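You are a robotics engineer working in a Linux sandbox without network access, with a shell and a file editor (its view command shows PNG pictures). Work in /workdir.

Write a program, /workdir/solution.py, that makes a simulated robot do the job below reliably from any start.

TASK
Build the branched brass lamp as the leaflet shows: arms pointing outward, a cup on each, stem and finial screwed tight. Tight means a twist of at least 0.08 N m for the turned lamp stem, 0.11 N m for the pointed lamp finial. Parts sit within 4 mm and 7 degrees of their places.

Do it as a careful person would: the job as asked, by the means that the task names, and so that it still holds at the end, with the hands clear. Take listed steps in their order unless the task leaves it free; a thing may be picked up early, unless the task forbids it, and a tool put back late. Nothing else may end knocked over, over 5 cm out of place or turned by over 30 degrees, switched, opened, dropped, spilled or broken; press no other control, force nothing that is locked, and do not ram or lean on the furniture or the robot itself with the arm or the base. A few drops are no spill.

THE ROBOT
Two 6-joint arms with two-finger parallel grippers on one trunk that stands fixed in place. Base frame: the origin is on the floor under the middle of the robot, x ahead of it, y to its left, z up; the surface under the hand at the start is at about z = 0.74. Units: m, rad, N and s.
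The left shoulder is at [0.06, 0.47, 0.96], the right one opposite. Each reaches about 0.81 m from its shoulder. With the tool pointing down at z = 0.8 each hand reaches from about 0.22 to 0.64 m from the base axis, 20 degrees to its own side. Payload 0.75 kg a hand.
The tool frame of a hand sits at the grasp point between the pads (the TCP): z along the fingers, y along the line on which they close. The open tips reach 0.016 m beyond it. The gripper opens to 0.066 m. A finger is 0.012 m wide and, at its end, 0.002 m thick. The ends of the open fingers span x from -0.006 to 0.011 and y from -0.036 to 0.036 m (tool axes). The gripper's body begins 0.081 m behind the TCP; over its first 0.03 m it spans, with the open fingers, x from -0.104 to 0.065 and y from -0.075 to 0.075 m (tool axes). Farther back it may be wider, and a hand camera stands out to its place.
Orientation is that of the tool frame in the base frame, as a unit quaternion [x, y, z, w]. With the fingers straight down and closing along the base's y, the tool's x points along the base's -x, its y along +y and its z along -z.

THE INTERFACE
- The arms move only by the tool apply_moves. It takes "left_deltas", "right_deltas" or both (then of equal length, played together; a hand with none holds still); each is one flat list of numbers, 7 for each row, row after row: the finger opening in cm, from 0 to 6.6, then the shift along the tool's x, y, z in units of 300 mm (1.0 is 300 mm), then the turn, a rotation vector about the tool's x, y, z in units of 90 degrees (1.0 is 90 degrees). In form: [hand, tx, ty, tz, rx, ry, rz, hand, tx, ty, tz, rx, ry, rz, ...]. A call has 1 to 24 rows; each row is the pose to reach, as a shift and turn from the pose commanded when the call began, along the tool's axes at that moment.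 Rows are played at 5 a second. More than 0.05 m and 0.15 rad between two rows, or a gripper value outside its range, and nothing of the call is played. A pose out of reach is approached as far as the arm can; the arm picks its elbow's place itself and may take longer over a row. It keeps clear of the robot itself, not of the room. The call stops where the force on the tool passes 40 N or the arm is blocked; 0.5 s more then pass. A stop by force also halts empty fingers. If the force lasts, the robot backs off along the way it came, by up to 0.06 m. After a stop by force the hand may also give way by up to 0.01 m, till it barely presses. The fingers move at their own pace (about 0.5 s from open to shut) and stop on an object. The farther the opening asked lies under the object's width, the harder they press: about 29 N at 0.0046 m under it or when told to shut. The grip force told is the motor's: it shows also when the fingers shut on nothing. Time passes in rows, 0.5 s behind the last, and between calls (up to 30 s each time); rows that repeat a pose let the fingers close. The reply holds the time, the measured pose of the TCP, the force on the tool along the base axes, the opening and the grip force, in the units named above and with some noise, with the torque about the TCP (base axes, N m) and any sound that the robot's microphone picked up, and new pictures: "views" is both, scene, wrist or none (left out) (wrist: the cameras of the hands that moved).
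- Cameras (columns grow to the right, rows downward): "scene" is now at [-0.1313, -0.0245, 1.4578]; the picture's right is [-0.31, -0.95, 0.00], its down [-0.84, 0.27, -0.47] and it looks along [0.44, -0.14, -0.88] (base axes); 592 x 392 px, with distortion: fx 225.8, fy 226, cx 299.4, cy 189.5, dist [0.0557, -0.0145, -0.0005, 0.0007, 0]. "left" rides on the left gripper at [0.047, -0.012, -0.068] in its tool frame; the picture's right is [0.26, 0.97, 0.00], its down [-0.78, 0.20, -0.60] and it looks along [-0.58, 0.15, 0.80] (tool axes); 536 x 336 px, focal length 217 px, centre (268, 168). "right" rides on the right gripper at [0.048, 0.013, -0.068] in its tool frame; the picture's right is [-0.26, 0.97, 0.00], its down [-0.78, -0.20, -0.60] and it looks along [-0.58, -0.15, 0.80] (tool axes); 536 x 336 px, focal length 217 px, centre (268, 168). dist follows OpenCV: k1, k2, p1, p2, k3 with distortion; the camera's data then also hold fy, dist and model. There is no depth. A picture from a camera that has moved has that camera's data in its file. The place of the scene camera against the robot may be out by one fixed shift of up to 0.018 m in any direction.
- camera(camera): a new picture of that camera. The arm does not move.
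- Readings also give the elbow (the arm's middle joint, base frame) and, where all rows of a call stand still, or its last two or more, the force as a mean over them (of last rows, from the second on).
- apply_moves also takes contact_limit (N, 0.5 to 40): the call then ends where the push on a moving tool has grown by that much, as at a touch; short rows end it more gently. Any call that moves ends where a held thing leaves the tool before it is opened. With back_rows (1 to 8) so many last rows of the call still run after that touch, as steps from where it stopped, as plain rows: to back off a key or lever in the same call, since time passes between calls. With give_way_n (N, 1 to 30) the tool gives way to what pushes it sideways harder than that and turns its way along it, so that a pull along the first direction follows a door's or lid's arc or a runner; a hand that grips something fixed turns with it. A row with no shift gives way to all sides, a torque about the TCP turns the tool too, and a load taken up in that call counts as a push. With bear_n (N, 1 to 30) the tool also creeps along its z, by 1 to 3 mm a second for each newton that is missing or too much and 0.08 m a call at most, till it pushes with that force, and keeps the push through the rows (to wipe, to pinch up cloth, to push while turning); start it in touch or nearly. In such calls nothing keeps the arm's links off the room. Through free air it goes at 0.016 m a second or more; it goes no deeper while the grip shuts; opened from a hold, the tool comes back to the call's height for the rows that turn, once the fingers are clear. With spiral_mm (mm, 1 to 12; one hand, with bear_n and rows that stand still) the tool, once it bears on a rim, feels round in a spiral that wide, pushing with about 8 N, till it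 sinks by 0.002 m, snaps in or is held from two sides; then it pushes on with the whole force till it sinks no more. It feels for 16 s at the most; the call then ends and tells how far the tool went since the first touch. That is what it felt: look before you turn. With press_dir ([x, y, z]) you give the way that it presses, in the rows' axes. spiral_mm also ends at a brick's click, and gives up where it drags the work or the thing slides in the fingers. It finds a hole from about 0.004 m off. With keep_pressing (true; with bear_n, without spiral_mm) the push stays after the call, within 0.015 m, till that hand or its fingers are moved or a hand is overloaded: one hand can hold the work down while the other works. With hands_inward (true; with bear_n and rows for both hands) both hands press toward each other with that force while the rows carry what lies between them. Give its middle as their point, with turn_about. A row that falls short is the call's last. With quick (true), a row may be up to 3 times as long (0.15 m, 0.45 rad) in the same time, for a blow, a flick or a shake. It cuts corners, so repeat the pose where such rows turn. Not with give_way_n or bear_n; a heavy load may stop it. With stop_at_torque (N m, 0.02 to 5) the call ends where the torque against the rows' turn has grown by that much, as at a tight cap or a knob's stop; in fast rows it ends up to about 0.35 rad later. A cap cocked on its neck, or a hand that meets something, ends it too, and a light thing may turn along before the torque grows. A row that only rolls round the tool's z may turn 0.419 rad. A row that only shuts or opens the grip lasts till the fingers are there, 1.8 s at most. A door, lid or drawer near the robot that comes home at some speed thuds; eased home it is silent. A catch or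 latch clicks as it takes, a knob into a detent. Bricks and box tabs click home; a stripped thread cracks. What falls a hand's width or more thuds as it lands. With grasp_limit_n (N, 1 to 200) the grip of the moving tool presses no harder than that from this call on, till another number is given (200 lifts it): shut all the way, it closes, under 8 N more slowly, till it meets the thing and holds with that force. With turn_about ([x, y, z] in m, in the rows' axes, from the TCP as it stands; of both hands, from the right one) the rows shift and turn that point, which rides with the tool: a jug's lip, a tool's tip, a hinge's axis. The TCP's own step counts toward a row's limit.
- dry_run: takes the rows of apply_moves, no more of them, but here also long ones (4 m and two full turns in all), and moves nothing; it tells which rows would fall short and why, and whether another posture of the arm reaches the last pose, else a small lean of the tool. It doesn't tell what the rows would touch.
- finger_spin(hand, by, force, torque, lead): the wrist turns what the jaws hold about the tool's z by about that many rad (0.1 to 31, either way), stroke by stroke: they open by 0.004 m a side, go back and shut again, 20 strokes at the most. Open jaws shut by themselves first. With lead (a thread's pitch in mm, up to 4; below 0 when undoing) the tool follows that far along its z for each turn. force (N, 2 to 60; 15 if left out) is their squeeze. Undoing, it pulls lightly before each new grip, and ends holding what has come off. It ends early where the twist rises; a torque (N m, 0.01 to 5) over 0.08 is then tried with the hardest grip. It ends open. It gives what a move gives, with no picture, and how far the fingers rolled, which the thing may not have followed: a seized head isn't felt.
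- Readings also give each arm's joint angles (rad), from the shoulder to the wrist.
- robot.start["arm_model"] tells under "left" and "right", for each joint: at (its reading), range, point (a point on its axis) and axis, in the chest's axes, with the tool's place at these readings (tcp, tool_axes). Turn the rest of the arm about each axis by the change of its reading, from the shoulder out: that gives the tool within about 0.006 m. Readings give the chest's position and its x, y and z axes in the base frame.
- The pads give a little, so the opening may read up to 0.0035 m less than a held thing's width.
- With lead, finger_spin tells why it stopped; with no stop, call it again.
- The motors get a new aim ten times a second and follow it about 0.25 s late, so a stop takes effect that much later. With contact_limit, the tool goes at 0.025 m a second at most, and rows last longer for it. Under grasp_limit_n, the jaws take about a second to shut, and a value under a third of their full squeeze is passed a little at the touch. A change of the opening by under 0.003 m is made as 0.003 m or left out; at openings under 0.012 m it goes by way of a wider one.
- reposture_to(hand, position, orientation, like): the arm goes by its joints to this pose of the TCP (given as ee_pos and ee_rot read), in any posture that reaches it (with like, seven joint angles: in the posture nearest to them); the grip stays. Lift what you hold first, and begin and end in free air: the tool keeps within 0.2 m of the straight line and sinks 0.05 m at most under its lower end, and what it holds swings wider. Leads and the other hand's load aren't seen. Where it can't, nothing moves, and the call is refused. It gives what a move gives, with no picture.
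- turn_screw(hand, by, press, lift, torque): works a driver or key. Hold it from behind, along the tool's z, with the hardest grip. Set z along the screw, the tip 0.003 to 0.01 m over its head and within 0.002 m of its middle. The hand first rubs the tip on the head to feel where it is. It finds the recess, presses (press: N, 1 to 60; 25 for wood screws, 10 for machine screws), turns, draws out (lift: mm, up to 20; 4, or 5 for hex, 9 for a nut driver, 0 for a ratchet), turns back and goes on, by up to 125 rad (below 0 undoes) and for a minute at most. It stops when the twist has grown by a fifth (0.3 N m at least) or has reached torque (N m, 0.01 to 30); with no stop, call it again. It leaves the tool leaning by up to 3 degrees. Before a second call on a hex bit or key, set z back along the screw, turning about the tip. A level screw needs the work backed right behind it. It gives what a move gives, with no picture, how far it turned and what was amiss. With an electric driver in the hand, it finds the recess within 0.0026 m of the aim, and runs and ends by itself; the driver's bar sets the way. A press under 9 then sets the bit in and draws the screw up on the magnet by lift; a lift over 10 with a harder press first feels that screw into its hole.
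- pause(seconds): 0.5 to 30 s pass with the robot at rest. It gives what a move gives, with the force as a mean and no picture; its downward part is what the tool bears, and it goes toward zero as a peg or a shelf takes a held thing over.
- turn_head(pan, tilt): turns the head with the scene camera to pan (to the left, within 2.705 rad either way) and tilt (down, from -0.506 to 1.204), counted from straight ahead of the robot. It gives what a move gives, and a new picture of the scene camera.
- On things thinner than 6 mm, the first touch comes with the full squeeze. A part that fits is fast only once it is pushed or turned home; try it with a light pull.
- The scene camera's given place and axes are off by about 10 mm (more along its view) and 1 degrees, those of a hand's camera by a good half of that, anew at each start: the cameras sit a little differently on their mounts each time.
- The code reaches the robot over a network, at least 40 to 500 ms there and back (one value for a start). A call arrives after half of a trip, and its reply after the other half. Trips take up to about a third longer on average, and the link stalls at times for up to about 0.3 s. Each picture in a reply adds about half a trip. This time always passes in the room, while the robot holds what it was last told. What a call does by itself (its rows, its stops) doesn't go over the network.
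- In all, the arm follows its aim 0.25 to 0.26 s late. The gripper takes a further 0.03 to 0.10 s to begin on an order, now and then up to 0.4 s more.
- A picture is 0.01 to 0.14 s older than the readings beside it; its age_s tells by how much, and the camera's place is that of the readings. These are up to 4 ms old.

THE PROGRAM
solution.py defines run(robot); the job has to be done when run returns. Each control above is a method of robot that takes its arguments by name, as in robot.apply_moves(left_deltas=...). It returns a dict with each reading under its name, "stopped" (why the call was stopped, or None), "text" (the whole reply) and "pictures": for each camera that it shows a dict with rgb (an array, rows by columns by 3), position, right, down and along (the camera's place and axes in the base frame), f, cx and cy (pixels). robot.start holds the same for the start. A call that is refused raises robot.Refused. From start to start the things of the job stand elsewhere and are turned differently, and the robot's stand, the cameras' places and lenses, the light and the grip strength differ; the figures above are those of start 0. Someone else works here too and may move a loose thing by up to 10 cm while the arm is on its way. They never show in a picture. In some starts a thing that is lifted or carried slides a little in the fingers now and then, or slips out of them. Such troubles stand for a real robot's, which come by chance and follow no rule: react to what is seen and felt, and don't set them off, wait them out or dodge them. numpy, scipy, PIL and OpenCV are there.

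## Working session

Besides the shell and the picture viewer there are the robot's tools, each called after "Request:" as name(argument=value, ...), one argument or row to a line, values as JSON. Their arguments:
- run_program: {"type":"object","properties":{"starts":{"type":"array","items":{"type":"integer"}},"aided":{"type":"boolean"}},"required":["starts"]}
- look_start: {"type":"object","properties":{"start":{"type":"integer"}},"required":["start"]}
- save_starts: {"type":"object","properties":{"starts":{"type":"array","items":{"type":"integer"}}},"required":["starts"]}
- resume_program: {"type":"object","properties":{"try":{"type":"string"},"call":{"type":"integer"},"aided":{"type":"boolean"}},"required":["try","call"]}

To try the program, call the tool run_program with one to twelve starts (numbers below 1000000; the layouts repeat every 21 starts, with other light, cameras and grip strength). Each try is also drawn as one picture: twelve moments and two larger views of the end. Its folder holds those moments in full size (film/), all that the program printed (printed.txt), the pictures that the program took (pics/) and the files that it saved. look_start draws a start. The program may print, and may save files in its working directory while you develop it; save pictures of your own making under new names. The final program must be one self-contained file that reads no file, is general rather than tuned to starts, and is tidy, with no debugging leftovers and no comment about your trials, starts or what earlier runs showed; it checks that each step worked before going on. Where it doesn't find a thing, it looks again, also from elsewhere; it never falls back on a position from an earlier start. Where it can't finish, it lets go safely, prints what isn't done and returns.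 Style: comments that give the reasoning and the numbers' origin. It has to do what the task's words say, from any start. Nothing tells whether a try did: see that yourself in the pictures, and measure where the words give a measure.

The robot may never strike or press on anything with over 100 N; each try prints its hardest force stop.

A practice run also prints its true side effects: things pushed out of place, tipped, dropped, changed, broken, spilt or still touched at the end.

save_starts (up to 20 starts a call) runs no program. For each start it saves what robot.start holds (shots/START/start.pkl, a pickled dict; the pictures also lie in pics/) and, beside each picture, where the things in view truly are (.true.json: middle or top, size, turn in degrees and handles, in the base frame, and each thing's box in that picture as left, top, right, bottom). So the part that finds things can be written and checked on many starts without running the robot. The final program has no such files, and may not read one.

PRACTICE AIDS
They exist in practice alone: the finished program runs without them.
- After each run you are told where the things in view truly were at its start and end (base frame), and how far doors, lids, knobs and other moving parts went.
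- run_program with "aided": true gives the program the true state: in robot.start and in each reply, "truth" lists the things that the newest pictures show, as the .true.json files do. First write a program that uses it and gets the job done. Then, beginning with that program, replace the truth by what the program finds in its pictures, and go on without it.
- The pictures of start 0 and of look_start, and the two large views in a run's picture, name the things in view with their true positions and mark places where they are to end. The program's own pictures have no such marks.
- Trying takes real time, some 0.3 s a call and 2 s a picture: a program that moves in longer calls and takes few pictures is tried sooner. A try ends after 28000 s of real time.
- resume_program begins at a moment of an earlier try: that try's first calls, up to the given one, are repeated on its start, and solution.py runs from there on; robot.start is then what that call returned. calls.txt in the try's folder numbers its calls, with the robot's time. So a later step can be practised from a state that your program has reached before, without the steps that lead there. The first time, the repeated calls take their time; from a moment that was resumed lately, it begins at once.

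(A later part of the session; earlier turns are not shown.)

```bash
cd /workdir/dev; cat p7_job.py
```

```text
# ----------------------------------------------------------------------------
# The job
# ----------------------------------------------------------------------------

# Upright hands reach 0.58 m from their shoulders, so only near the robot's middle can both work on the lamp.
# With a socket toward the left shoulder, no arm hangs over the robot's platform or needs a roll that the wrist lacks.
SITE = upright([0.282, 0.012, TABLE], 130 * DEG)
PLATFORM_EDGE, PLATFORM_TOP = 0.19, 0.83
PARK = {"left": hand_pose([0.32, 0.38, 1.02], -20 * DEG), "right": hand_pose([0.32, -0.38, 1.02], 20 * DEG)}
PAYLOAD = 6.5  # N, a little under a hand's 0.75 kg
THREAD_PITCH = 1.25 * MM
LIFT = 28 * MM  # clears the longest peg of the trays


def yaw_of(T):
    return bearing(T[:3, 0])


def off(T, goal):
    """How far a thing on the table stands from its goal, and by how much it is turned."""
    return np.hypot(*(T - goal)[:2, 3]), abs(wrap(yaw_of(T) - yaw_of(goal)))


class Job:
    def __init__(self, robot):
        self.link = Link(robot)
        self.left, self.right = self.arms = Arm(self.link, "left"), Arm(self.link, "right")
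        standing_or_lying = (0, 0, 0), (0, 90, 0)
        self.foot = Part("foot", FOOT, FOOT_GRIPS)
        self.stem = Part("stem", STEM, STEM_GRIPS, self.foot, pose(UP * HUB_TOP), 11, 7.5, standing_or_lying, tight=0.08)
        self.dish = Part("dish", DISH, DISH_GRIPS, self.stem, pose(UP * SHOULDER_HEIGHT), 33, 29.5, [(0, 0, 0)])
        # The finial's thread begins 8 mm over its seat, so it can sink no farther than that.
        self.finial = Part("finial", FINIAL, FINIAL_GRIPS, self.stem, pose(UP * (SHOULDER_HEIGHT + DISH_HEIGHT)),
                           11, 9.8, standing_or_lying, tight=0.11)
        # The socket that a leaning hand reaches best is filled last, so that it is free for setting a fallen arm upright.
        self.branches = [Part(f"arm {k + 1}", ARM, ARM_GRIPS, self.foot, upright(SOCKET_RADIUS * heading(a) + UP * HUB_TOP, a),
                              19, 15.5, [(90, 0, 0), (-90, 0, 0)]) for k, a in enumerate(np.array([120, 0, 240]) * DEG)]
        self.cups = [Part(f"cup {k + 1}", CUP, CUP_GRIPS, branch, pose(PIN), 10, 6.5, [(0, 0, 0), (0, 70, 0), (0, 90, 0)])
                     for k, branch in enumerate(self.branches)]
        self.parts = [self.stem, *self.branches, *self.cups, self.dish, self.finial]  # in the leaflet's order
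        self.arm_tray, self.stem_tray = Part("arm tray", ARM_TRAY, tray_grips(98)), Part("stem tray", STEM_TRAY, tray_grips(-83))
        self.trays = {self.stem_tray: self.right, self.arm_tray: self.left}  # each lies on the side of this hand
        for part, tray, place, yaw in (  # where the kit's trays hold their parts (mm)
                *[(part, self.arm_tray, (4, y, 27), 0) for part, y in zip(self.branches, (55, 0, -55))],
                *[(part, self.arm_tray, (-60, y, 5), 0) for part, y in zip(self.cups, (62, 0, -62))],
                (self.stem, self.stem_tray, (58, 40, 5), 0), (self.finial, self.stem_tray, (58, -40, 5), 0),
                (self.dish, self.stem_tray, (-42, 0, 5), np.pi)):
            part.slot = tray, upright(np.array(place) * MM, yaw)
        self.scene = Scene(self.arms, [*self.trays, self.foot, *self.parts])
        self.leaflet, self.homes, self.done = 0.6, {}, []

    # -- getting about --------------------------------------------------------

    def held_by(self, arm):
        return next((thing for thing in self.scene.things if thing.parent is arm), None)

    def cloud(self, *but):
        """Besides the things there are the robot's platform and the leaflet, which leans back by about 25 degrees."""
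        y, s = np.reshape(np.meshgrid(np.arange(-0.7, 0.5, 0.015), np.arange(0, 0.2, 0.015)), (2, -1))
        return np.concatenate([np.c_[PLATFORM_EDGE - s, y, PLATFORM_TOP + 0 * s], np.c_[PLATFORM_EDGE + 0 * s, y, PLATFORM_TOP - s],
                               np.c_[self.leaflet + 0.55 * s, y, TABLE + 1.4 * s],
                               *[carry(thing.pose, thing.shape.cloud) for thing in self.scene.known() if thing not in but]])

    def room(self, arm):
        held = self.held_by(arm)
        return Room(self.cloud(held), arm.width, held)

    def travel(self, arm, goal):
        arm.move(*best_route(arm, goal, self.room(arm)))

    def rise(self, arm, height):
        arm.move(drawn_in(arm, raised(arm.pose, height)), step=12 * MM)

    def park(self, arm):
        if np.linalg.norm(arm.pose[:3, 3] - PARK[arm.side][:3, 3]) > 0.03:
            self.travel(arm, PARK[arm.side])

    def take_turn(self, arm):
        """One hand works at a time: near the other one, the robot leaves out moves."""
        self.park(self.left if arm is self.right else self.right)

    def nearest_arm(self, place):
        return min(self.arms, key=lambda arm: np.linalg.norm(SHOULDER[arm.side] - place))

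    # -- looking --------------------------------------------------------------

    def lamp(self):
        """The parts that stand fast enough to serve as landmarks."""
        return [self.foot] + [part for part in self.done if part.shape in (STEM, ARM)]

    def look(self, arm, *things):
        """Takes a picture, and gives those of the things that it shows where they were expected."""
        picture = self.scene.picture(arm)
        return [thing for thing in things if self.scene.check(arm, picture, thing)]

    def sees(self, arm, thing):
        """Whether a new picture shows the thing, at most a little moved. What it rests on is looked at first."""
        picture = self.scene.picture(arm)
        if thing.rides_on(self.foot):
            for doubt in (0, 6):
                self.scene.loosen(self.foot, spread(doubt, 0, 0, doubt))
                if [other for other in self.lamp() if other is not thing and self.scene.check(arm, picture, other)]:
                    break
        elif thing.parent:
            self.scene.check(arm, picture, thing.parent)
        for doubt, least in ((0, 0.7), (3, 0)):
            self.scene.loosen(thing, spread(doubt, doubt / 2, doubt, doubt) if thing in self.parts else standing(doubt, doubt))
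            if self.scene.check(arm, picture, thing, least * (thing.shape.tint == "brass")):
                return True
        return False

    def view(self, arm, target, distance, yaw):
        """Looks along yaw, with the target in the middle of the picture's half that the fingers leave free."""
        room = self.room(arm)
        for distance in distance + np.arange(0, 0.16, 0.03):
            for lean in np.array([10, 20, 30, 40]) * DEG:
                T = hand_pose([0, 0, 0], yaw + SENSE[arm.side] * 15 * DEG, lean)  # the cameras squint outward by 15 degrees
                T[:3, 3] = target - carry(T @ arm.mount, distance * unit(np.array([0, -0.33, 1])))
                if arm.reaches(T):
                    break
            if room.at(drawn_in(arm, T)) > 22 * MM:
                break
        self.travel(arm, drawn_in(arm, T))

    def hunt(self, arm, picture, thing, near):
        """Seeks the foot or a tray within 0.22 m. Trays lie within 48 degrees of straight; the foot is the same every 120."""
        xs, ys = (c + np.arange(-0.22, 0.221, 10 * MM) for c in near[:2])
        yaws = np.arange(-48, 49, 8) * DEG
        if thing is self.foot:
            yaws = yaw_of(thing.pose if thing.known else SITE) + np.arange(-60, 60, 15) * DEG
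        poses = np.tile([upright(UP * TABLE, yaw) for yaw in yaws], (len(xs) * len(ys), 1, 1, 1))
        poses[:, :, :2, 3] = np.reshape(np.meshgrid(xs, ys), (2, -1)).T[:, None]
        return self.scene.hunt(arm, picture, thing, poses.reshape(-1, 4, 4))

    def find(self, arm, thing, near=None):
        """Looks for the foot or a tray from one side after another."""
        near = thing.place if near is None else near
        outward = bearing(near - SHOULDER[arm.side])
        for yaw, more in ((outward / 3, 0), (outward, 0.03), (0, 0.1), (outward + 0.7, 0), (outward - 0.7, 0), (outward, 0.12)):
            self.view(arm, np.r_[near[:2], TABLE], 0.24 + thing.shape.radius + more, yaw)
            picture = self.scene.picture(arm)
            if thing.known and self.scene.check(arm, picture, thing) or self.hunt(arm, picture, thing, near):
                return
        raise Trouble(f"the {thing.name} can't be found")

    def lose(self, part):
        """Notes that the part isn't where it was thought to be; nor then is what it carried."""
        for each in [each for each in reversed(self.parts) if each is part or each.rides_on(part)]:
            each.last = each.pose
            each.parent, each.local, each.misses = None, None, 0
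            if each in self.done:
                self.done.remove(each)

    def search(self, part):
        """Looks for a lost part round where it was last known, then all over the table, nearest places first."""
        near = np.r_[part.last[:2, 3], TABLE]
        places = [np.array([x, y, TABLE]) for x in (0.3, 0.52) for y in np.arange(-0.5, 0.4, 0.21)]
        for middle in [near, *sorted(places, key=lambda place: np.linalg.norm(place - near))]:
            arm = self.nearest_arm(middle)
            self.take_turn(arm)
            views = [self.take_stock(arm, middle, 0.25, aside) for aside in (-0.8, 0, 0.8)]
            # It may as well have stayed put, or have fallen onto its seat or back into its place in the tray.
            guesses = [part.last, part.goal, raised(part.goal, 0.7 * part.caught), part.slot[0].pose @ part.slot[1]]
            guesses = [*guesses, *strewn_poses(views, part.shape, middle, self.leaflet, 10)]  # the leaflet shows brass too
            for merit, T in sorted((judged(views, part.shape, T) for T in guesses), key=lambda found: -found[0])[:2]:
                if merit > 0.45 and self.confirm(arm, part, T):
                    return
        raise Trouble(f"the {part.name} can't be found")

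    def take_stock(self, arm, middle, distance, aside):
        """A view of the middle, turned `aside` from the hand's own side, with the known things near there checked."""
        self.view(arm, middle, distance, bearing(middle - SHOULDER[arm.side]) + aside)
        picture = self.scene.picture(arm)
        for thing in self.scene.known():
            apart = np.linalg.norm((thing.place - middle)[:2])
            if apart < 0.2 and not self.scene.check(arm, picture, thing) and thing not in self.parts and apart < 0.12:
                self.hunt(arm, picture, thing, thing.place)
        return View(picture, arm.pose @ arm.mount, self.scene.around(arm))

    def confirm(self, arm, part, T):
        """Whether closer pictures from two sides show the part at T, resting on something."""
        middle = carry(T, part.shape.middle)
        if any(other.shape is part.shape and np.linalg.norm(carry(other.pose, other.shape.middle) - middle) < 8 * MM
               for other in self.scene.known()):
            return False
        under = next((tray for tray in self.trays if (abs(carry(inverse(tray.pose), middle)) < tray.shape.high)[:2].all()), None)
        self.scene.put(part, part.base if np.linalg.norm((T - part.goal)[:2, 3]) < 8 * MM else under, T, spread(3, 3, 5, 5))
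        seen = 0
        for aside in (0.6, -0.6, 0):
            self.view(arm, middle, 0.17, bearing(middle - SHOULDER[arm.side]) + aside)
            seen += self.sees(arm, part)
            points = carry(part.pose, part.shape.cloud)
            afloat = min(abs(points[:, 2].min() - TABLE), cKDTree(self.cloud(part)).query(points)[0].min())
            if seen >= 2 and afloat < 5 * MM:
                return True
        part.parent = part.local = None
        return False

    def survey(self, tray):
        """The fingers show how the camera sits, and the foot, seen from three sides, shows the arm's errors.
        The hand's tray lies about 0.22 m beside the foot."""
        arm = self.trays[tray]
        self.take_turn(arm)
        self.park(arm)
        self.scene.picture(arm, calibrate=True)
        self.find(arm, self.foot, None if self.foot.known else np.array([0.48, -0.1, TABLE]))
        outward = bearing(self.foot.place - SHOULDER[arm.side])
        for yaw, distance in ((outward - SENSE[arm.side] * 0.7, 0.27), (outward, 0.23)):
            self.view(arm, self.foot.place + 30 * MM * UP, distance, yaw)
            if not self.look(arm, self.foot):
                self.find(arm, self.foot)
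        self.find(arm, tray, self.foot.place + [0.02, -SENSE[arm.side] * 0.22, 0])
        packed = [part for part in self.parts if part.slot[0] is tray]
        for part in packed:
            self.scene.put(part, tray, tray.pose @ part.slot[1], spread(2, 0.5, 1, 2))
        self.view(arm, tray.place, 0.27, SENSE[arm.side] * 30 * DEG)
        if len(self.look(arm, tray, *packed)) < 2:
            raise Trouble(f"the {tray.name} doesn't look the same from nearer")
        self.homes[tray] = tray.pose
        self.leaflet = 20 * MM + max(carry(home, each.shape.cloud)[:, 0].max() for each, home in self.homes.items())
        return True

    # -- planning -------------------------------------------------------------

    def takings(self, part, T, ways):
        """Those of the ways (cost, arm, grip) by which the part can be taken at T: (cost, arm, grip, the hand on the part)."""
        cloud, found = self.cloud(part), []
        if part in self.parts:
            cloud = np.r_[cloud, carry(T, part.shape.cloud)]
        for cost, arm, grip in ways:
            best = best_pose(arm, grip.hand, part.turns(T), Room(cloud, grip.opening), LIFT + 15 * MM)
            if best:
                found.append((cost + best[0] + 3 * (grip.opening < OPEN), arm, grip, inverse(T) @ best[1] @ grip.hand))
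        return found

    def ways(self, part):
        return [(0, arm, grip) for arm in self.arms if self.held_by(arm) in (None, part) for grip in part.grips]

    def endings(self, part, takings, goal, rise):
        """Those of the takings that can bring the part to the goal: (cost, arm, grip, hand, the part's pose there)."""
        cloud, found = self.cloud(*[thing for thing in self.scene.things if thing is part or thing.rides_on(part)]), []
        for cost, arm, grip, hand in takings:
            best = best_pose(arm, hand, part.turns(goal), Room(cloud, grip.opening), rise)
            if best:
                found.append((cost + best[0], arm, grip, hand, best[1]))
        return found

    def free_seats(self, part):
        """The part's own seat first. An arm can also be set upright in another's socket, and taken from there."""
        return [part.seat] + [other.seat for other in self.branches if part in self.branches and other is not part and not any(
            each.known and np.linalg.norm(each.place - (self.foot.pose @ other.seat)[:3, 3]) < 15 * MM for each in self.branches)]

    def plan(self, part, takings):
        """The best of the takings, as an ending with the seat that it leads to. Where none reaches a seat, the part is laid
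        on the table (seat None), so that another grip, or the other hand, can take it on from there."""
< truncated lines 258-374 >
... in self.done else []
        if not self.slide(self.foot, SITE) and not built:
            raise Trouble("no hand can take the foot")
        return built and off(self.foot.pose, SITE)[0] == distance

    def in_reach(self, tray_pose, margin):
        """Whether the left hand could lift the arms out with the tray at this pose, and `margin` farther off."""
        away = pose(unit((tray_pose[:3, 3] - SHOULDER["left"]) * [1, 1, 0]) * margin)
        return all(self.left.reaches(raised(away @ tray_pose @ part.slot[1] @ part.grips[0].hand, LIFT + 17 * MM))
                   for part in self.branches)

    def fetch_tray(self):
        """An arm goes best into its socket from an upright hand. Where that doesn't reach, the tray is drawn nearer."""
        if self.in_reach(self.arm_tray.pose, 0):
            return True
        x, y = self.arm_tray.place[:2]
        goals = (upright([max(min(x, 0.47), x - 0.25 * by), y + by, TABLE], 3 * DEG) for by in np.arange(0.02, 0.35, 0.01))
        goal = next((T for T in goals if self.in_reach(T, 12 * MM)), None)
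        if goal is None or not self.slide(self.arm_tray, goal):
            raise Trouble("the arms can't be brought within reach")

    def draw_nearer(self, tray):
        """Brings a tray 60 mm toward a place beside the lamp that its hand reaches well."""
        way = np.array([0.41, -SENSE[self.trays[tray].side] * 0.3, TABLE]) - tray.place
        return np.linalg.norm(way) > 30 * MM and self.slide(tray, pose(unit(way) * 60 * MM) @ tray.pose)

    def return_tray(self, tray):
        """Puts a tray back; it stops 12 mm to the outside and beyond, to keep clear of the lamp's foot."""
        home = self.homes[tray]
        distance, turned_by = off(tray.pose, home)
        if distance < 32 * MM and turned_by < 18 * DEG:
            return True
        if not self.slide(tray, pose([np.clip(0.505 - home[0, 3], 0, 0.012), -SENSE[self.trays[tray].side] * 0.012, 0]) @ home):
            raise Trouble(f"no hand can put the {tray.name} back")

    # -- putting parts together -----------------------------------------------

    def pick(self, part):
        """Takes the part up, unless its tray has to come nearer first."""
        plan = self.plan(part, self.takings(part, part.pose, self.ways(part)))
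        if not plan:
            if part.parent in self.trays and self.draw_nearer(part.parent):
                return
            self.lose(part)
            raise Trouble(f"no hand can take the {part.name} as it lies")
        arm, grip, hand = plan[1:4]
        self.grasp(arm, part, grip, hand)
        # The pads centre the part between them, and square one that has flat sides.
        local, under, start = inverse(arm.pose) @ part.pose, part.parent, arm.pose[2, 3]
        if grip.flat:
            local = pose(axes=turn(np.cross(local[:3, 1], [0, np.sign(local[1, 1]), 0]))) @ local
        local[1, 3] -= carry(local, grip.anchor)[1]
        self.scene.put(part, arm, arm.pose @ local, spread(0, 0, 0, 0))
        self.loosen_held(part, 1.5, 3, 0.25, 0.4 if grip.flat else 2.5)
        arm.move(raised(arm.pose, LIFT), step=5 * MM)
        if arm.pose[2, 3] < start + 0.4 * LIFT:
            arm.relax()
            self.scene.put(part, under, part.pose, spread(2, 2, 3, 3))
            part.misses = 0
            raise Trouble(f"the {part.name} doesn't come up")
        self.look_at_held(part)

    def loosen_held(self, part, slide, swing, aside, skew):
        """A held part slides along the pads and swings about the line on which they close (mm, degrees);
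        it can hardly move aside or askew."""
        doubt = np.diag(np.r_[np.array([slide, aside, slide]) * MM, np.array([skew, swing, skew]) * DEG] ** 2)
        lever = adjoint(pose(carry(part.parent.pose, [0, 0, 10 * MM]) - part.place, part.parent.pose[:3, :3]))
        self.scene.loosen(part, lever @ doubt @ lever.T)

    def look_at_held(self, part, *others):
        """A held part may slide at any time, so its pose in the hand is found afresh in each picture.
        Gives those of the others that the picture shows too."""
        arm = part.parent
        picture = self.scene.picture(arm)
        if arm.width < 2 * MM:
            raise Trouble(f"the {part.name} has slipped out of the fingers")
        skew = 0.05 if part.grip.flat else 0.3
        for doubt, least in (((0.5, 1.5, 0.03, skew), 0.7), ((4, 9, 0.3, 5 * skew), 0.7), ((8, 20, 0.5, 10 * skew), 0)):
            self.loosen_held(part, *doubt)
            if self.scene.check(arm, picture, part, least):
                return [thing for thing in others if self.scene.check(arm, picture, thing)]
        part.misses += 1
        raise Trouble(f"the {part.name} isn't seen in the hand")

    def deliver(self, part):
        """Brings the held part where its grip allows, lets go and looks where it has come to rest."""
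        arm = part.parent
        self.take_turn(arm)
        plan = self.plan(part, [(0, arm, part.grip, inverse(part.local))])
        if not plan:
            raise Trouble(f"there is no place for the {part.name} as it is held")
        end, seat = plan[4:]
        if seat is None:
            self.travel(arm, drawn_in(arm, raised(end @ inverse(part.local), 25 * MM)))
            arm.settle(raised(end @ inverse(part.local), 1 * MM), within=3 * MM, tries=2)
            self.scene.put(part, None, part.pose, spread(3, 2, 4, 4))
        else:
            part.target = seat
            self.insert(part, inverse(part.goal) @ end)
            # Let go, a part that has no thread drops the rest of the way.
            self.scene.put(part, part.base, part.pose if part.tight else raised(part.pose, -part.astray[2]), spread(1.5, 3, 2, 3))
        part.target, part.misses = part.seat, 0
        self.let_go(arm, part.grip.opening)
        self.expect(arm, part)

    def insert(self, part, spin):
        """Lines the held part up over its seat, turned by `spin`, and lowers it."""
        def over(height):
            return raised(part.goal @ spin, height) @ inverse(part.local)

        # The held part hides its seat, so the lamp is first looked at from beside, if it can be on the camera's side.
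        arm, high = part.parent, over(part.entry + 30 * MM)
        aside, room = high[:3, 1] * SENSE[arm.side] * (part.shape.radius + 20 * MM), self.room(arm)
        stands = [drawn_in(arm, pose(shift) @ high) for shift in (aside, -aside, UP * 20 * MM)]
        self.travel(arm, next((T for T in stands if room.at(T) > 8 * MM), stands[-1]))
        if self.foot not in self.look_at_held(part, *self.lamp()):
            self.find(arm, self.foot)
            if off(self.foot.pose, SITE)[0] > 20 * MM:
                raise Trouble("the lamp has been moved")
        self.travel(arm, drawn_in(arm, over(part.entry + 15 * MM)))
        self.look_at_held(part, *self.lamp())
        for k in range(7):
            # Should the pictures be a little wrong, later tries aim at points round the middle.
            aim = 0.8 * MM * heading((k + part.misses) * 135 * DEG) * (k > 1)
            for _ in range(3):
                arm.settle(pose(aim) @ over(part.entry + 3 * MM), rise=9 * MM, within=0.7 * MM, tries=3)
                self.look_at_held(part, *self.lamp())
                if np.hypot(*(part.astray - aim)[:2]) < 0.9 * MM and part.askew < 1.8 * DEG:
                    break
            if self.lower(part, part.caught, 1.7 * MM, aim):
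                self.lower(part, 2.5 * MM, 4 * MM, 0)
                return
            arm.move(raised(arm.pose, 8 * MM), step=3 * MM)
        part.misses += 1
        raise Trouble(f"the {part.name} doesn't go onto its seat")

    def lower(self, part, height, step, aim):
        """Lowers the held part to a height over its seat, and tells whether it got there. Friction alone reads up to 4 N
        and holds the hand back by up to 4 mm; more of either, or a part that swings in the fingers, means that it is blocked."""
        arm, meant, askew = part.parent, part.astray[2], part.askew
        free = np.clip(arm.push, 0, 4)
        while part.astray[2] > height:
            arm.creep(np.r_[0.7 * (aim - part.astray)[:2], -step])
            self.look_at_held(part, *self.lamp())
            meant = min(meant - step, part.astray[2])
            if arm.push > free + 6 or part.astray[2] > meant + 6 * MM or part.askew > askew + 3 * DEG:
                break
        return part.astray[2] <= height

    def screw(self, part):
        """Turns the part in strokes of nearly a whole turn, each from a fresh, centred grip."""
        def wound_back():
            T = hand_pose(carry(part.pose, grip.hand[:3, 3]), 0)
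            return T @ pose(axes=turn_z(-2.8 - SENSE[arm.side] * arm.joints_for(T)[5]))

        grip = part.grips[0]
        arm = self.right if self.right.reaches(raised(part.pose @ grip.hand, 15 * MM), bend=0.3) else self.left
        self.take_turn(arm)
        self.travel(arm, drawn_in(arm, raised(wound_back(), 30 * MM)))
        stiff, first = False, part.astray[2]
        for stroke in range(16):
            self.close_on(arm, part, grip, wound_back)
            start = arm.reading[5]
            # A quick stroke overruns its stop and rolls the part toward the pads' edge, so tightening takes a new grip.
            tight = stiff and self.tighten(arm, part)
            stiff = not stiff and arm.roll(5.3, 0.225, THREAD_PITCH, stop_at_torque=0.1)
            turned_by = abs(arm.reading[5] - start)
            arm.grip(OPEN)
            arm.roll(-turned_by, 0.4)
            self.scene.loosen(part, spread(0.3, 1, 0.5, 0))
            self.scene.loosen(self.foot, spread(1.5, 0, 0, 5 if stiff or tight else 1))
            self.expect(arm, part)
            if tight and part.seated():
                return self.rise(arm, 45 * MM)
            if tight or stroke == 3 and part.astray[2] > max(first - 1.5 * MM, 3 * MM):
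                break
        part.misses += 1
        raise Trouble(f"the {part.name} stays {part.astray[2] / MM:.1f} mm over its seat, {'tight' if tight else 'loose'}")

    def tighten(self, arm, part):
        """Turns slowly, and tells whether the twist beyond the wrist's friction passed the task's figure by 0.07 N m.
        From about 0.3 N m the pads slip or the foot turns along, which keeps the thread from being overdone."""
        if not arm.roll(0.6, 0.04, stop_at_torque=part.tight + 0.07):
            return False
        # After a stop the wrist springs back, which may undo a little, so the last turn ends without one.
        for _ in range(7):
            arm.roll(0.05, 0.03)
            if arm.twist > part.tight + 0.2:
                break
        return True

    def mount(self, part):
        """Does what comes next for this part, as things now stand. Tells whether it is fitted."""
        if part.base in self.parts and part.base not in self.done:
            self.mount(part.base)
        elif not part.known:
            self.search(part)
        elif part.seated(part.entry + 2 * MM if part.tight else 3 * MM) and not part.misses:
            if part.tight:
                self.screw(part)
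            self.done.append(part)
        elif self.place_foot():
            if part.parent not in self.arms:
                self.pick(part)
            if part.parent in self.arms:
                self.deliver(part)
        return part in self.done

    def review(self):
        """Looks the lamp over from both sides. A part counts as fitted if a picture shows it, or what it carries, in its seat."""
        unsure = list(self.done)
        for arm in (self.right, self.left):
            for aside in (0.7, -0.7) if unsure else ():
                self.take_turn(arm)
                self.view(arm, self.foot.place + 0.11 * UP, 0.2, bearing(self.foot.place - SHOULDER[arm.side]) + aside)
                for part in unsure:
                    self.scene.loosen(part, spread(1, 1.5, 1.5, 1.5))
                seen = self.look(arm, self.foot, *self.done)
                fitted = [part for part in self.done if part in seen and part.seated()]
                unsure = [part for part in unsure if not any(each is part or each.rides_on(part) for each in fitted)]
        for part in unsure:
            if part.known:
                self.lose(part)
        return True

    # -- the whole job --------------------------------------------------------

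    def recover(self):
        """After trouble: a hand that has lost its part, or gripped amiss, lets go; then it backs off upward."""
        self.scene.unsettle()
        for arm in self.arms:
            part = self.held_by(arm)
            if part:
                part.target = part.seat
                if arm.width > 2 * MM:
                    self.rise(arm, 20 * MM)
                    continue
                self.lose(part)
            if arm.opening < OPEN or self.room(arm).at(arm.pose) < 15 * MM:
                self.let_go(arm, min(OPEN, arm.width + 12 * MM))

    def persist(self, step, *arguments, rounds=16):
        """Repeats a step until it tells that its aim is reached."""
        trouble = None
        for _ in range(rounds):
            try:
                if trouble:
                    self.recover()
                trouble = None
                if step(*arguments):
                    return
            except Trouble as new:
                trouble = new
                print("Trouble:", trouble)
        raise trouble or Trouble("the work doesn't get on")

    def build(self):
        for tray in self.trays:
            self.persist(self.survey, tray, rounds=4)
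        self.persist(self.fetch_tray, rounds=8)
        self.persist(self.place_foot, rounds=8)
        for _ in range(3):
            for part in self.parts:
                if part not in self.done:
                    self.persist(self.mount, part)
            for tray in self.trays:
                self.persist(self.return_tray, tray, rounds=8)
            self.persist(self.review, rounds=3)
            if len(self.done) == len(self.parts):
                return
        raise Trouble("the lamp doesn't look finished")

    def withdraw(self):
        """Lays down what a hand still holds, and parks both hands."""
        for arm in self.arms:
            part = self.held_by(arm)
            if part:
                part.misses = 2
                self.deliver(part)
            self.park(arm)
        return True

    def run(self):
        try:
            self.build()
        except Trouble as trouble:
            print(f"Given up, because {trouble}.")
        try:
            self.persist(self.withdraw, rounds=4)
        except Trouble as trouble:
            print(f"The hands aren't clear, because {trouble}.")
        missing = [part.name for part in self.parts if part not in self.done]
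        print("Not fitted: " + ", ".join(missing) if missing else "The lamp is built.")


def run(robot):
    Job(robot).run()
```

```bash
cd /workdir/dev; sed -n 256,376p p7_job.py; cat p6_part.py
```

```text
        """The best of the takings, as an ending with the seat that it leads to. Where none reaches a seat, the part is laid
        on the table (seat None), so that another grip, or the other hand, can take it on from there."""
        def to_seat(takings, seat):
            return self.endings(part, [each for each in takings if each[2].seats], part.base.pose @ seat, part.entry + 12 * MM)

        for seat in self.free_seats(part) if part.misses < 2 else ():
            best = cheapest(to_seat(takings, seat))
            if best:
                return *best, seat
        # Best is a pose from which the next grip leads to a seat; next best one from which it can stand the part up.
        ways, best = [(*way, way[2].hand) for way in self.ways(part)], None
        onward = [ending[:3] for seat in self.free_seats(part) for ending in to_seat(ways, seat)]
        for T in self.resting_poses(part, part.rests[0])[::2] if part.shape.round else ():
            onward += [(200, *ending[1:3]) for ending in self.endings(part, [way for way in ways if not way[2].seats], T, 25 * MM)]
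        onward = list(dict.fromkeys(onward))
        for rest in part.rests:
            for first in sorted(filter(None, (cheapest(self.endings(part, takings, T, 25 * MM))
                                              for T in self.resting_poses(part, rest))), key=lambda first: first[0]):
                if not best or first[0] + min((way[0] for way in onward), default=0) < best[0]:
                    then = cheapest(self.takings(part, first[4], onward)) or [500]
                    best = cheapest([best, (first[0] + then[0], *first[1:])])
            if best and best[0] < 200 and part.shape.round:
                break
        return best and (*best, None)

    def resting_poses(self, part, rest):
        """The part's poses on free spots of the table, turned by `rest` and then by any yaw."""
        cloud = self.cloud(part)[:, :2]
        spots = [(x, y) for x in (0.29, 0.4) for y in both_ways(0, 0.15, 0.23, 0.32)
                 if np.linalg.norm(cloud - (x, y), axis=1).min() > part.shape.radius + 8 * MM]
        T = pose(np.r_[-rest[:2] @ part.shape.middle, -(part.shape.cloud @ rest[2]).min()], rest)
        return [upright([*spot, TABLE], yaw * DEG) @ T for spot in spots for yaw in (range(0, 360, 30) if rest[2, 2] < 0.9 else [0])]

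    # -- taking hold ----------------------------------------------------------

    def grasp(self, arm, thing, grip, hand):
        """Closes the fingers on a thing, looking at it from ever closer."""
        self.take_turn(arm)
        self.travel(arm, drawn_in(arm, raised(thing.pose @ hand, 55 * MM)))
        self.scene.loosen(thing, spread(1.5, 0.5, 0.5, 2) if thing in self.parts else standing(1.5, 2))
        self.expect(arm, thing)
        arm.opening = grip.opening
        self.close_on(arm, thing, grip, lambda: thing.pose @ hand)

    def expect(self, arm, thing):
        """Makes sure that the thing is still there; if not, the hand backs off and it is looked for."""
        if self.sees(arm, thing):
            return
        self.rise(arm, 50 * MM)
        arm.grip(OPEN)
        if thing in self.parts:
            under = thing.parent
            while under in self.parts:
                under = under.parent
            if under:
                self.find(arm, under)
            self.lose(thing)
        else:
            self.find(arm, thing)
        raise Trouble(f"the {thing.name} wasn't where it was expected")

    def close_on(self, arm, thing, grip, aim):
        for _ in range(3):
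            arm.settle(aim())
            self.expect(arm, thing)
            miss = abs(untwist(inverse(aim()) @ arm.pose))
            if miss[1] < 1 * MM and miss[:3].max() < 2 * MM and miss[3:].max() < 1.5 * DEG:
                break
        thing.grip = grip
        arm.grip(0)
        # The pads give, so the opening reads up to 3.5 mm less than the width.
        if not max(1.5 * MM, grip.width - 5 * MM) < arm.width < grip.width + 2.5 * MM:
            raise Trouble(f"the fingers closed to {arm.width / MM:.1f} mm on the {thing.name}")

    def let_go(self, arm, opening):
        arm.grip(opening)
        self.rise(arm, 45 * MM)
        if opening < OPEN:
            arm.grip(OPEN)

    # -- moving the foot and the trays ----------------------------------------

    def slide(self, thing, goal):
        """Takes the foot or a tray along the table, and looks where it has got to. Tells whether a hand could."""
        best = cheapest(self.endings(thing, self.takings(thing, thing.pose, self.ways(thing)), goal, 12 * MM))
        if not best:
            return False
        _, arm, grip, hand, _ = best
        self.grasp(arm, thing, grip, hand)
        hand, route = inverse(thing.pose) @ arm.pose, [goal]
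        try:
            if thing is self.foot:
                # It weighs about 10 N, too much for an outstretched arm. It is drawn out from between the trays,
                # then taken along in front of them with most of its weight borne, so that it doesn't lag.
                route.insert(0, upright([goal[0, 3] - 8 * MM, thing.place[1], TABLE], yaw_of(thing.pose)))
                arm.load = PAYLOAD / 2
                arm.move(route[0] @ hand, step=6 * MM)
                arm.load = PAYLOAD
            arm.move(*[T @ hand for T in route], step=8 * MM)
            arm.move(goal @ hand)  # friction makes the soft arm lag; a second move makes up for most of that
            arm.relax()
        finally:
            arm.load, now = 0, arm.pose @ inverse(hand)
            self.scene.put(thing, None, upright([*now[:2, 3], TABLE], yaw_of(now)), standing(6, 7))
        self.let_go(arm, grip.opening)
        self.find(arm, thing)
        return True

    def place_foot(self):
        """Brings the foot to the site. Once the stem is on it, tightening may have turned it by 15 degrees or so."""
        built = self.stem.parent is self.foot
        if not built and off(self.foot.pose, SITE)[1] > FOOT.period / 2:
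            turned_by = wrap(yaw_of(self.foot.pose) - yaw_of(SITE), FOOT.period)
            self.scene.put(self.foot, None, upright(self.foot.place, yaw_of(SITE) + turned_by), standing(3, 3))
        distance, turned_by = off(self.foot.pose, SITE)
        if distance < (20 if built else 9) * MM and turned_by < (40 if built else 15) * DEG:
            return True
        if built:
            self.foot.grips = LAMP_GRIPS if self.stem in self.done else []
        if not self.slide(self.foot, SITE) and not built:
            raise Trouble("no hand can take the foot")


# ----------------------------------------------------------------------------
# The parts, and the ways to hold them
# ----------------------------------------------------------------------------

class Grip:
    """`hand` is the hand's pose on the part, which is `width` wide at `anchor`, the point between the pads.
    The fingers come on with `opening`. A grip that `seats` is fit for the last millimetre; others only move the part."""

    def __init__(self, hand, anchor, width, opening, seats, flat):
        self.hand, self.anchor, self.width, self.opening, self.seats, self.flat = hand, anchor, width, opening, seats, flat


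def grips(anchor, width, pad, leans, spins=(0,), rolls=(0,), seats=True, flat=False, openings=None):
    """Grips that bring the anchor to `pad` in the tool frame (mm). The hand looks along each of `spins` and leans by
    each of `leans` about the line on which it closes, in a frame that is turned by each of `rolls` about x (degrees).
    Wide open fingers hide less from the camera; narrow ones fit in between things."""
    anchor, pad = np.array(anchor) * MM, np.array(pad) * MM
    return [Grip(pose(anchor, turn([roll * DEG, 0, 0])) @ hand_pose([0, 0, 0], spin * DEG, lean * DEG) @ pose(-pad),
                 anchor, width * MM, opening * MM, seats, flat)
            for opening in openings or (66, width + 12) for lean in leans for spin in spins for roll in rolls]


def both_ways(*angles):
    return list(dict.fromkeys(sign * angle for angle in angles for sign in (1, -1)))


ALL_ROUND = range(0, 360, 15)
SLIGHT, STEEP = both_ways(0, 6, 12, 20, 30), both_ways(45, 60, 75, 90, 105)

# The fingertips reach 6 mm past the pad's point and are 10 wide; their lowest corner has to stay 3 mm over the hub.
FOOT_GRIPS = [grip for lean in both_ways(0, 8, 15, 22, 30, 40) for grip in grips(
    (0, 0, 79 + 6 * np.cos(lean * DEG) + 5 * np.sin(abs(lean) * DEG)), 7.7, (2.5, 0, 10), [lean], ALL_ROUND, openings=[66])]
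LAMP_GRIPS = grips((0, 0, 111), 25, (0, 0, 5), both_ways(0, 12, 25, 40, 60, 75), ALL_ROUND, openings=[50])
STEM_GRIPS = grips((0, 0, 35), 25, (0, 0, 5), SLIGHT) + grips((0, 0, 35), 25, (2.5, 0, 10), STEEP, seats=False)
FINIAL_GRIPS = grips((0, 0, 27), 23, (0, 0, 2), SLIGHT) + grips((0, 0, 27), 23, (2.5, 0, 11), STEEP, seats=False)
DISH_GRIPS = grips((0, 0, 16), 21.5, (0, 0, 9), SLIGHT)
CUP_GRIPS = (grips((0, 0, 29), 48, (2, 0, 7), SLIGHT) + grips((0, 0, 27), 48, (2, 0, 9), STEEP[:6], seats=False)
             + grips((0, 0, 2), 26.5, (2.5, 0, 10), both_ways(135, 180), seats=False, openings=[40]))  # one that is upside down
ARM_GRIPS = (
    # By its flat sides, with the camera over the pin and so away from the stem.
    grips((20, 0, 13), 10, (0, 0, 8), both_ways(0, 15, 30, 45), [180], flat=True)
    # One that lies on its side is taken across its disc. The hand leans one way to take it and the other way
    # to seat it, which sets it upright; at the seat the camera is then on top, and sees the socket.
    + grips((64, 0, 18.5), 26, (2.5, 0, 10), (-20, -35, -43, -50, -57, -65), (90, -90))
    + grips((64, 0, 18.5), 26, (2.5, 0, 10), STEEP, (90, -90), seats=False, openings=[38])
    + grips((15, 0, 14), 10, (2.5, 0, 13), both_ways(0, 20, 35), (0, 180), (90, -90), seats=False, openings=[24]))


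def tray_grips(side):
    """By the wall that faces the shoulder, where no part stands near."""
    return grips((-5, side, 10), 4, (2.5, 0, 13), both_ways(0, 8, 15, 22, 30, 40), (0, 180), openings=[20])


class Part(Thing):
    """It belongs on `base` at `seat`, and first meets its peg or socket `entry` mm above that; from `caught` on
    it can't miss any more. `rests` are turns (rotation vectors, degrees) in which it may be laid on the table."""

    def __init__(self, name, shape, grips, base=None, seat=None, entry=0, caught=0, rests=(), tight=None):
        super().__init__(name, shape)
        self.grips, self.base, self.seat, self.tight = grips, base, seat, tight
        self.entry, self.caught, self.rests = entry * MM, caught * MM, [turn(np.array(rest) * DEG) for rest in rests]
        self.target = seat  # the seat that it is on its way to
        self.grip = self.last = self.slot = None  # how it is held, where it was last known, its place in the kit
        self.misses = 0  # how often it didn't go on in the present grip

    @property
    def goal(self):
        return self.base.pose @ self.target

    @property
    def astray(self):
        """Where its lowest point is, from where that should end."""
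        lowest = UP * self.shape.low[2]
        return carry(self.pose, lowest) - carry(self.goal, lowest)

    @property
    def askew(self):
        off = inverse(self.goal) @ self.pose
        return np.arccos(np.clip(off[2, 2], -1, 1)) if self.shape.round else np.linalg.norm(turn_of(off[:3, :3]))

    def seated(self, height=3 * MM):
        """A millimetre and 1.5 degrees inside what the task allows, which is about what the pictures may be off."""
        return self.parent is self.base and np.hypot(*self.astray[:2]) < 3 * MM and self.astray[2] < height and self.askew < 5.5 * DEG

    def turns(self, T):
        """A round part is the same at any turn about its axis; if it lies, the first has its y level."""
        level = np.arctan2(T[2, 1], T[2, 0])
        return [T @ upright([0, 0, 0], level + a * DEG) for a in ALL_ROUND] if self.shape.round else [T]


def cheapest(options):
    return min(filter(None, options), key=lambda option: option[0], default=None)


def best_pose(arm, hand, poses, room, rise):
    """Of a part's poses, the best for a hand that sits on it at `hand` and comes from `rise` above: (cost, pose) or None.
    Costs are in degrees of lean; a rolled wrist adds a little, and a gap of under 10 mm much."""
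    options, best = [], None
    for T in poses:
        H = T @ hand
        if H[2, 2] < -0.2 and abs(H[2, 1]) < 0.55 and arm.reaches(H, raised(H, rise), bend=0.42):
            q, lean = arm.joints_for(H), np.arccos(min(-H[2, 2], 1)) / DEG
            options.append((lean / 2 + (lean / 20) ** 2 + 20 * abs(H[2, 1]) + 2 * abs(q[5]) + 4 * max(0, abs(q[3]) - 1), T))
    for cost, T in sorted(options, key=lambda option: option[0]):
        if best and cost > best[0]:
            break
        gap = min(room.at(raised(T @ hand, height)) for height in (0, 12 * MM))
        if gap > 0.5 * MM:
            best = cheapest([best, (cost + 0.3 * max(0, 10 - gap / MM) ** 2, T)])
    return best
```

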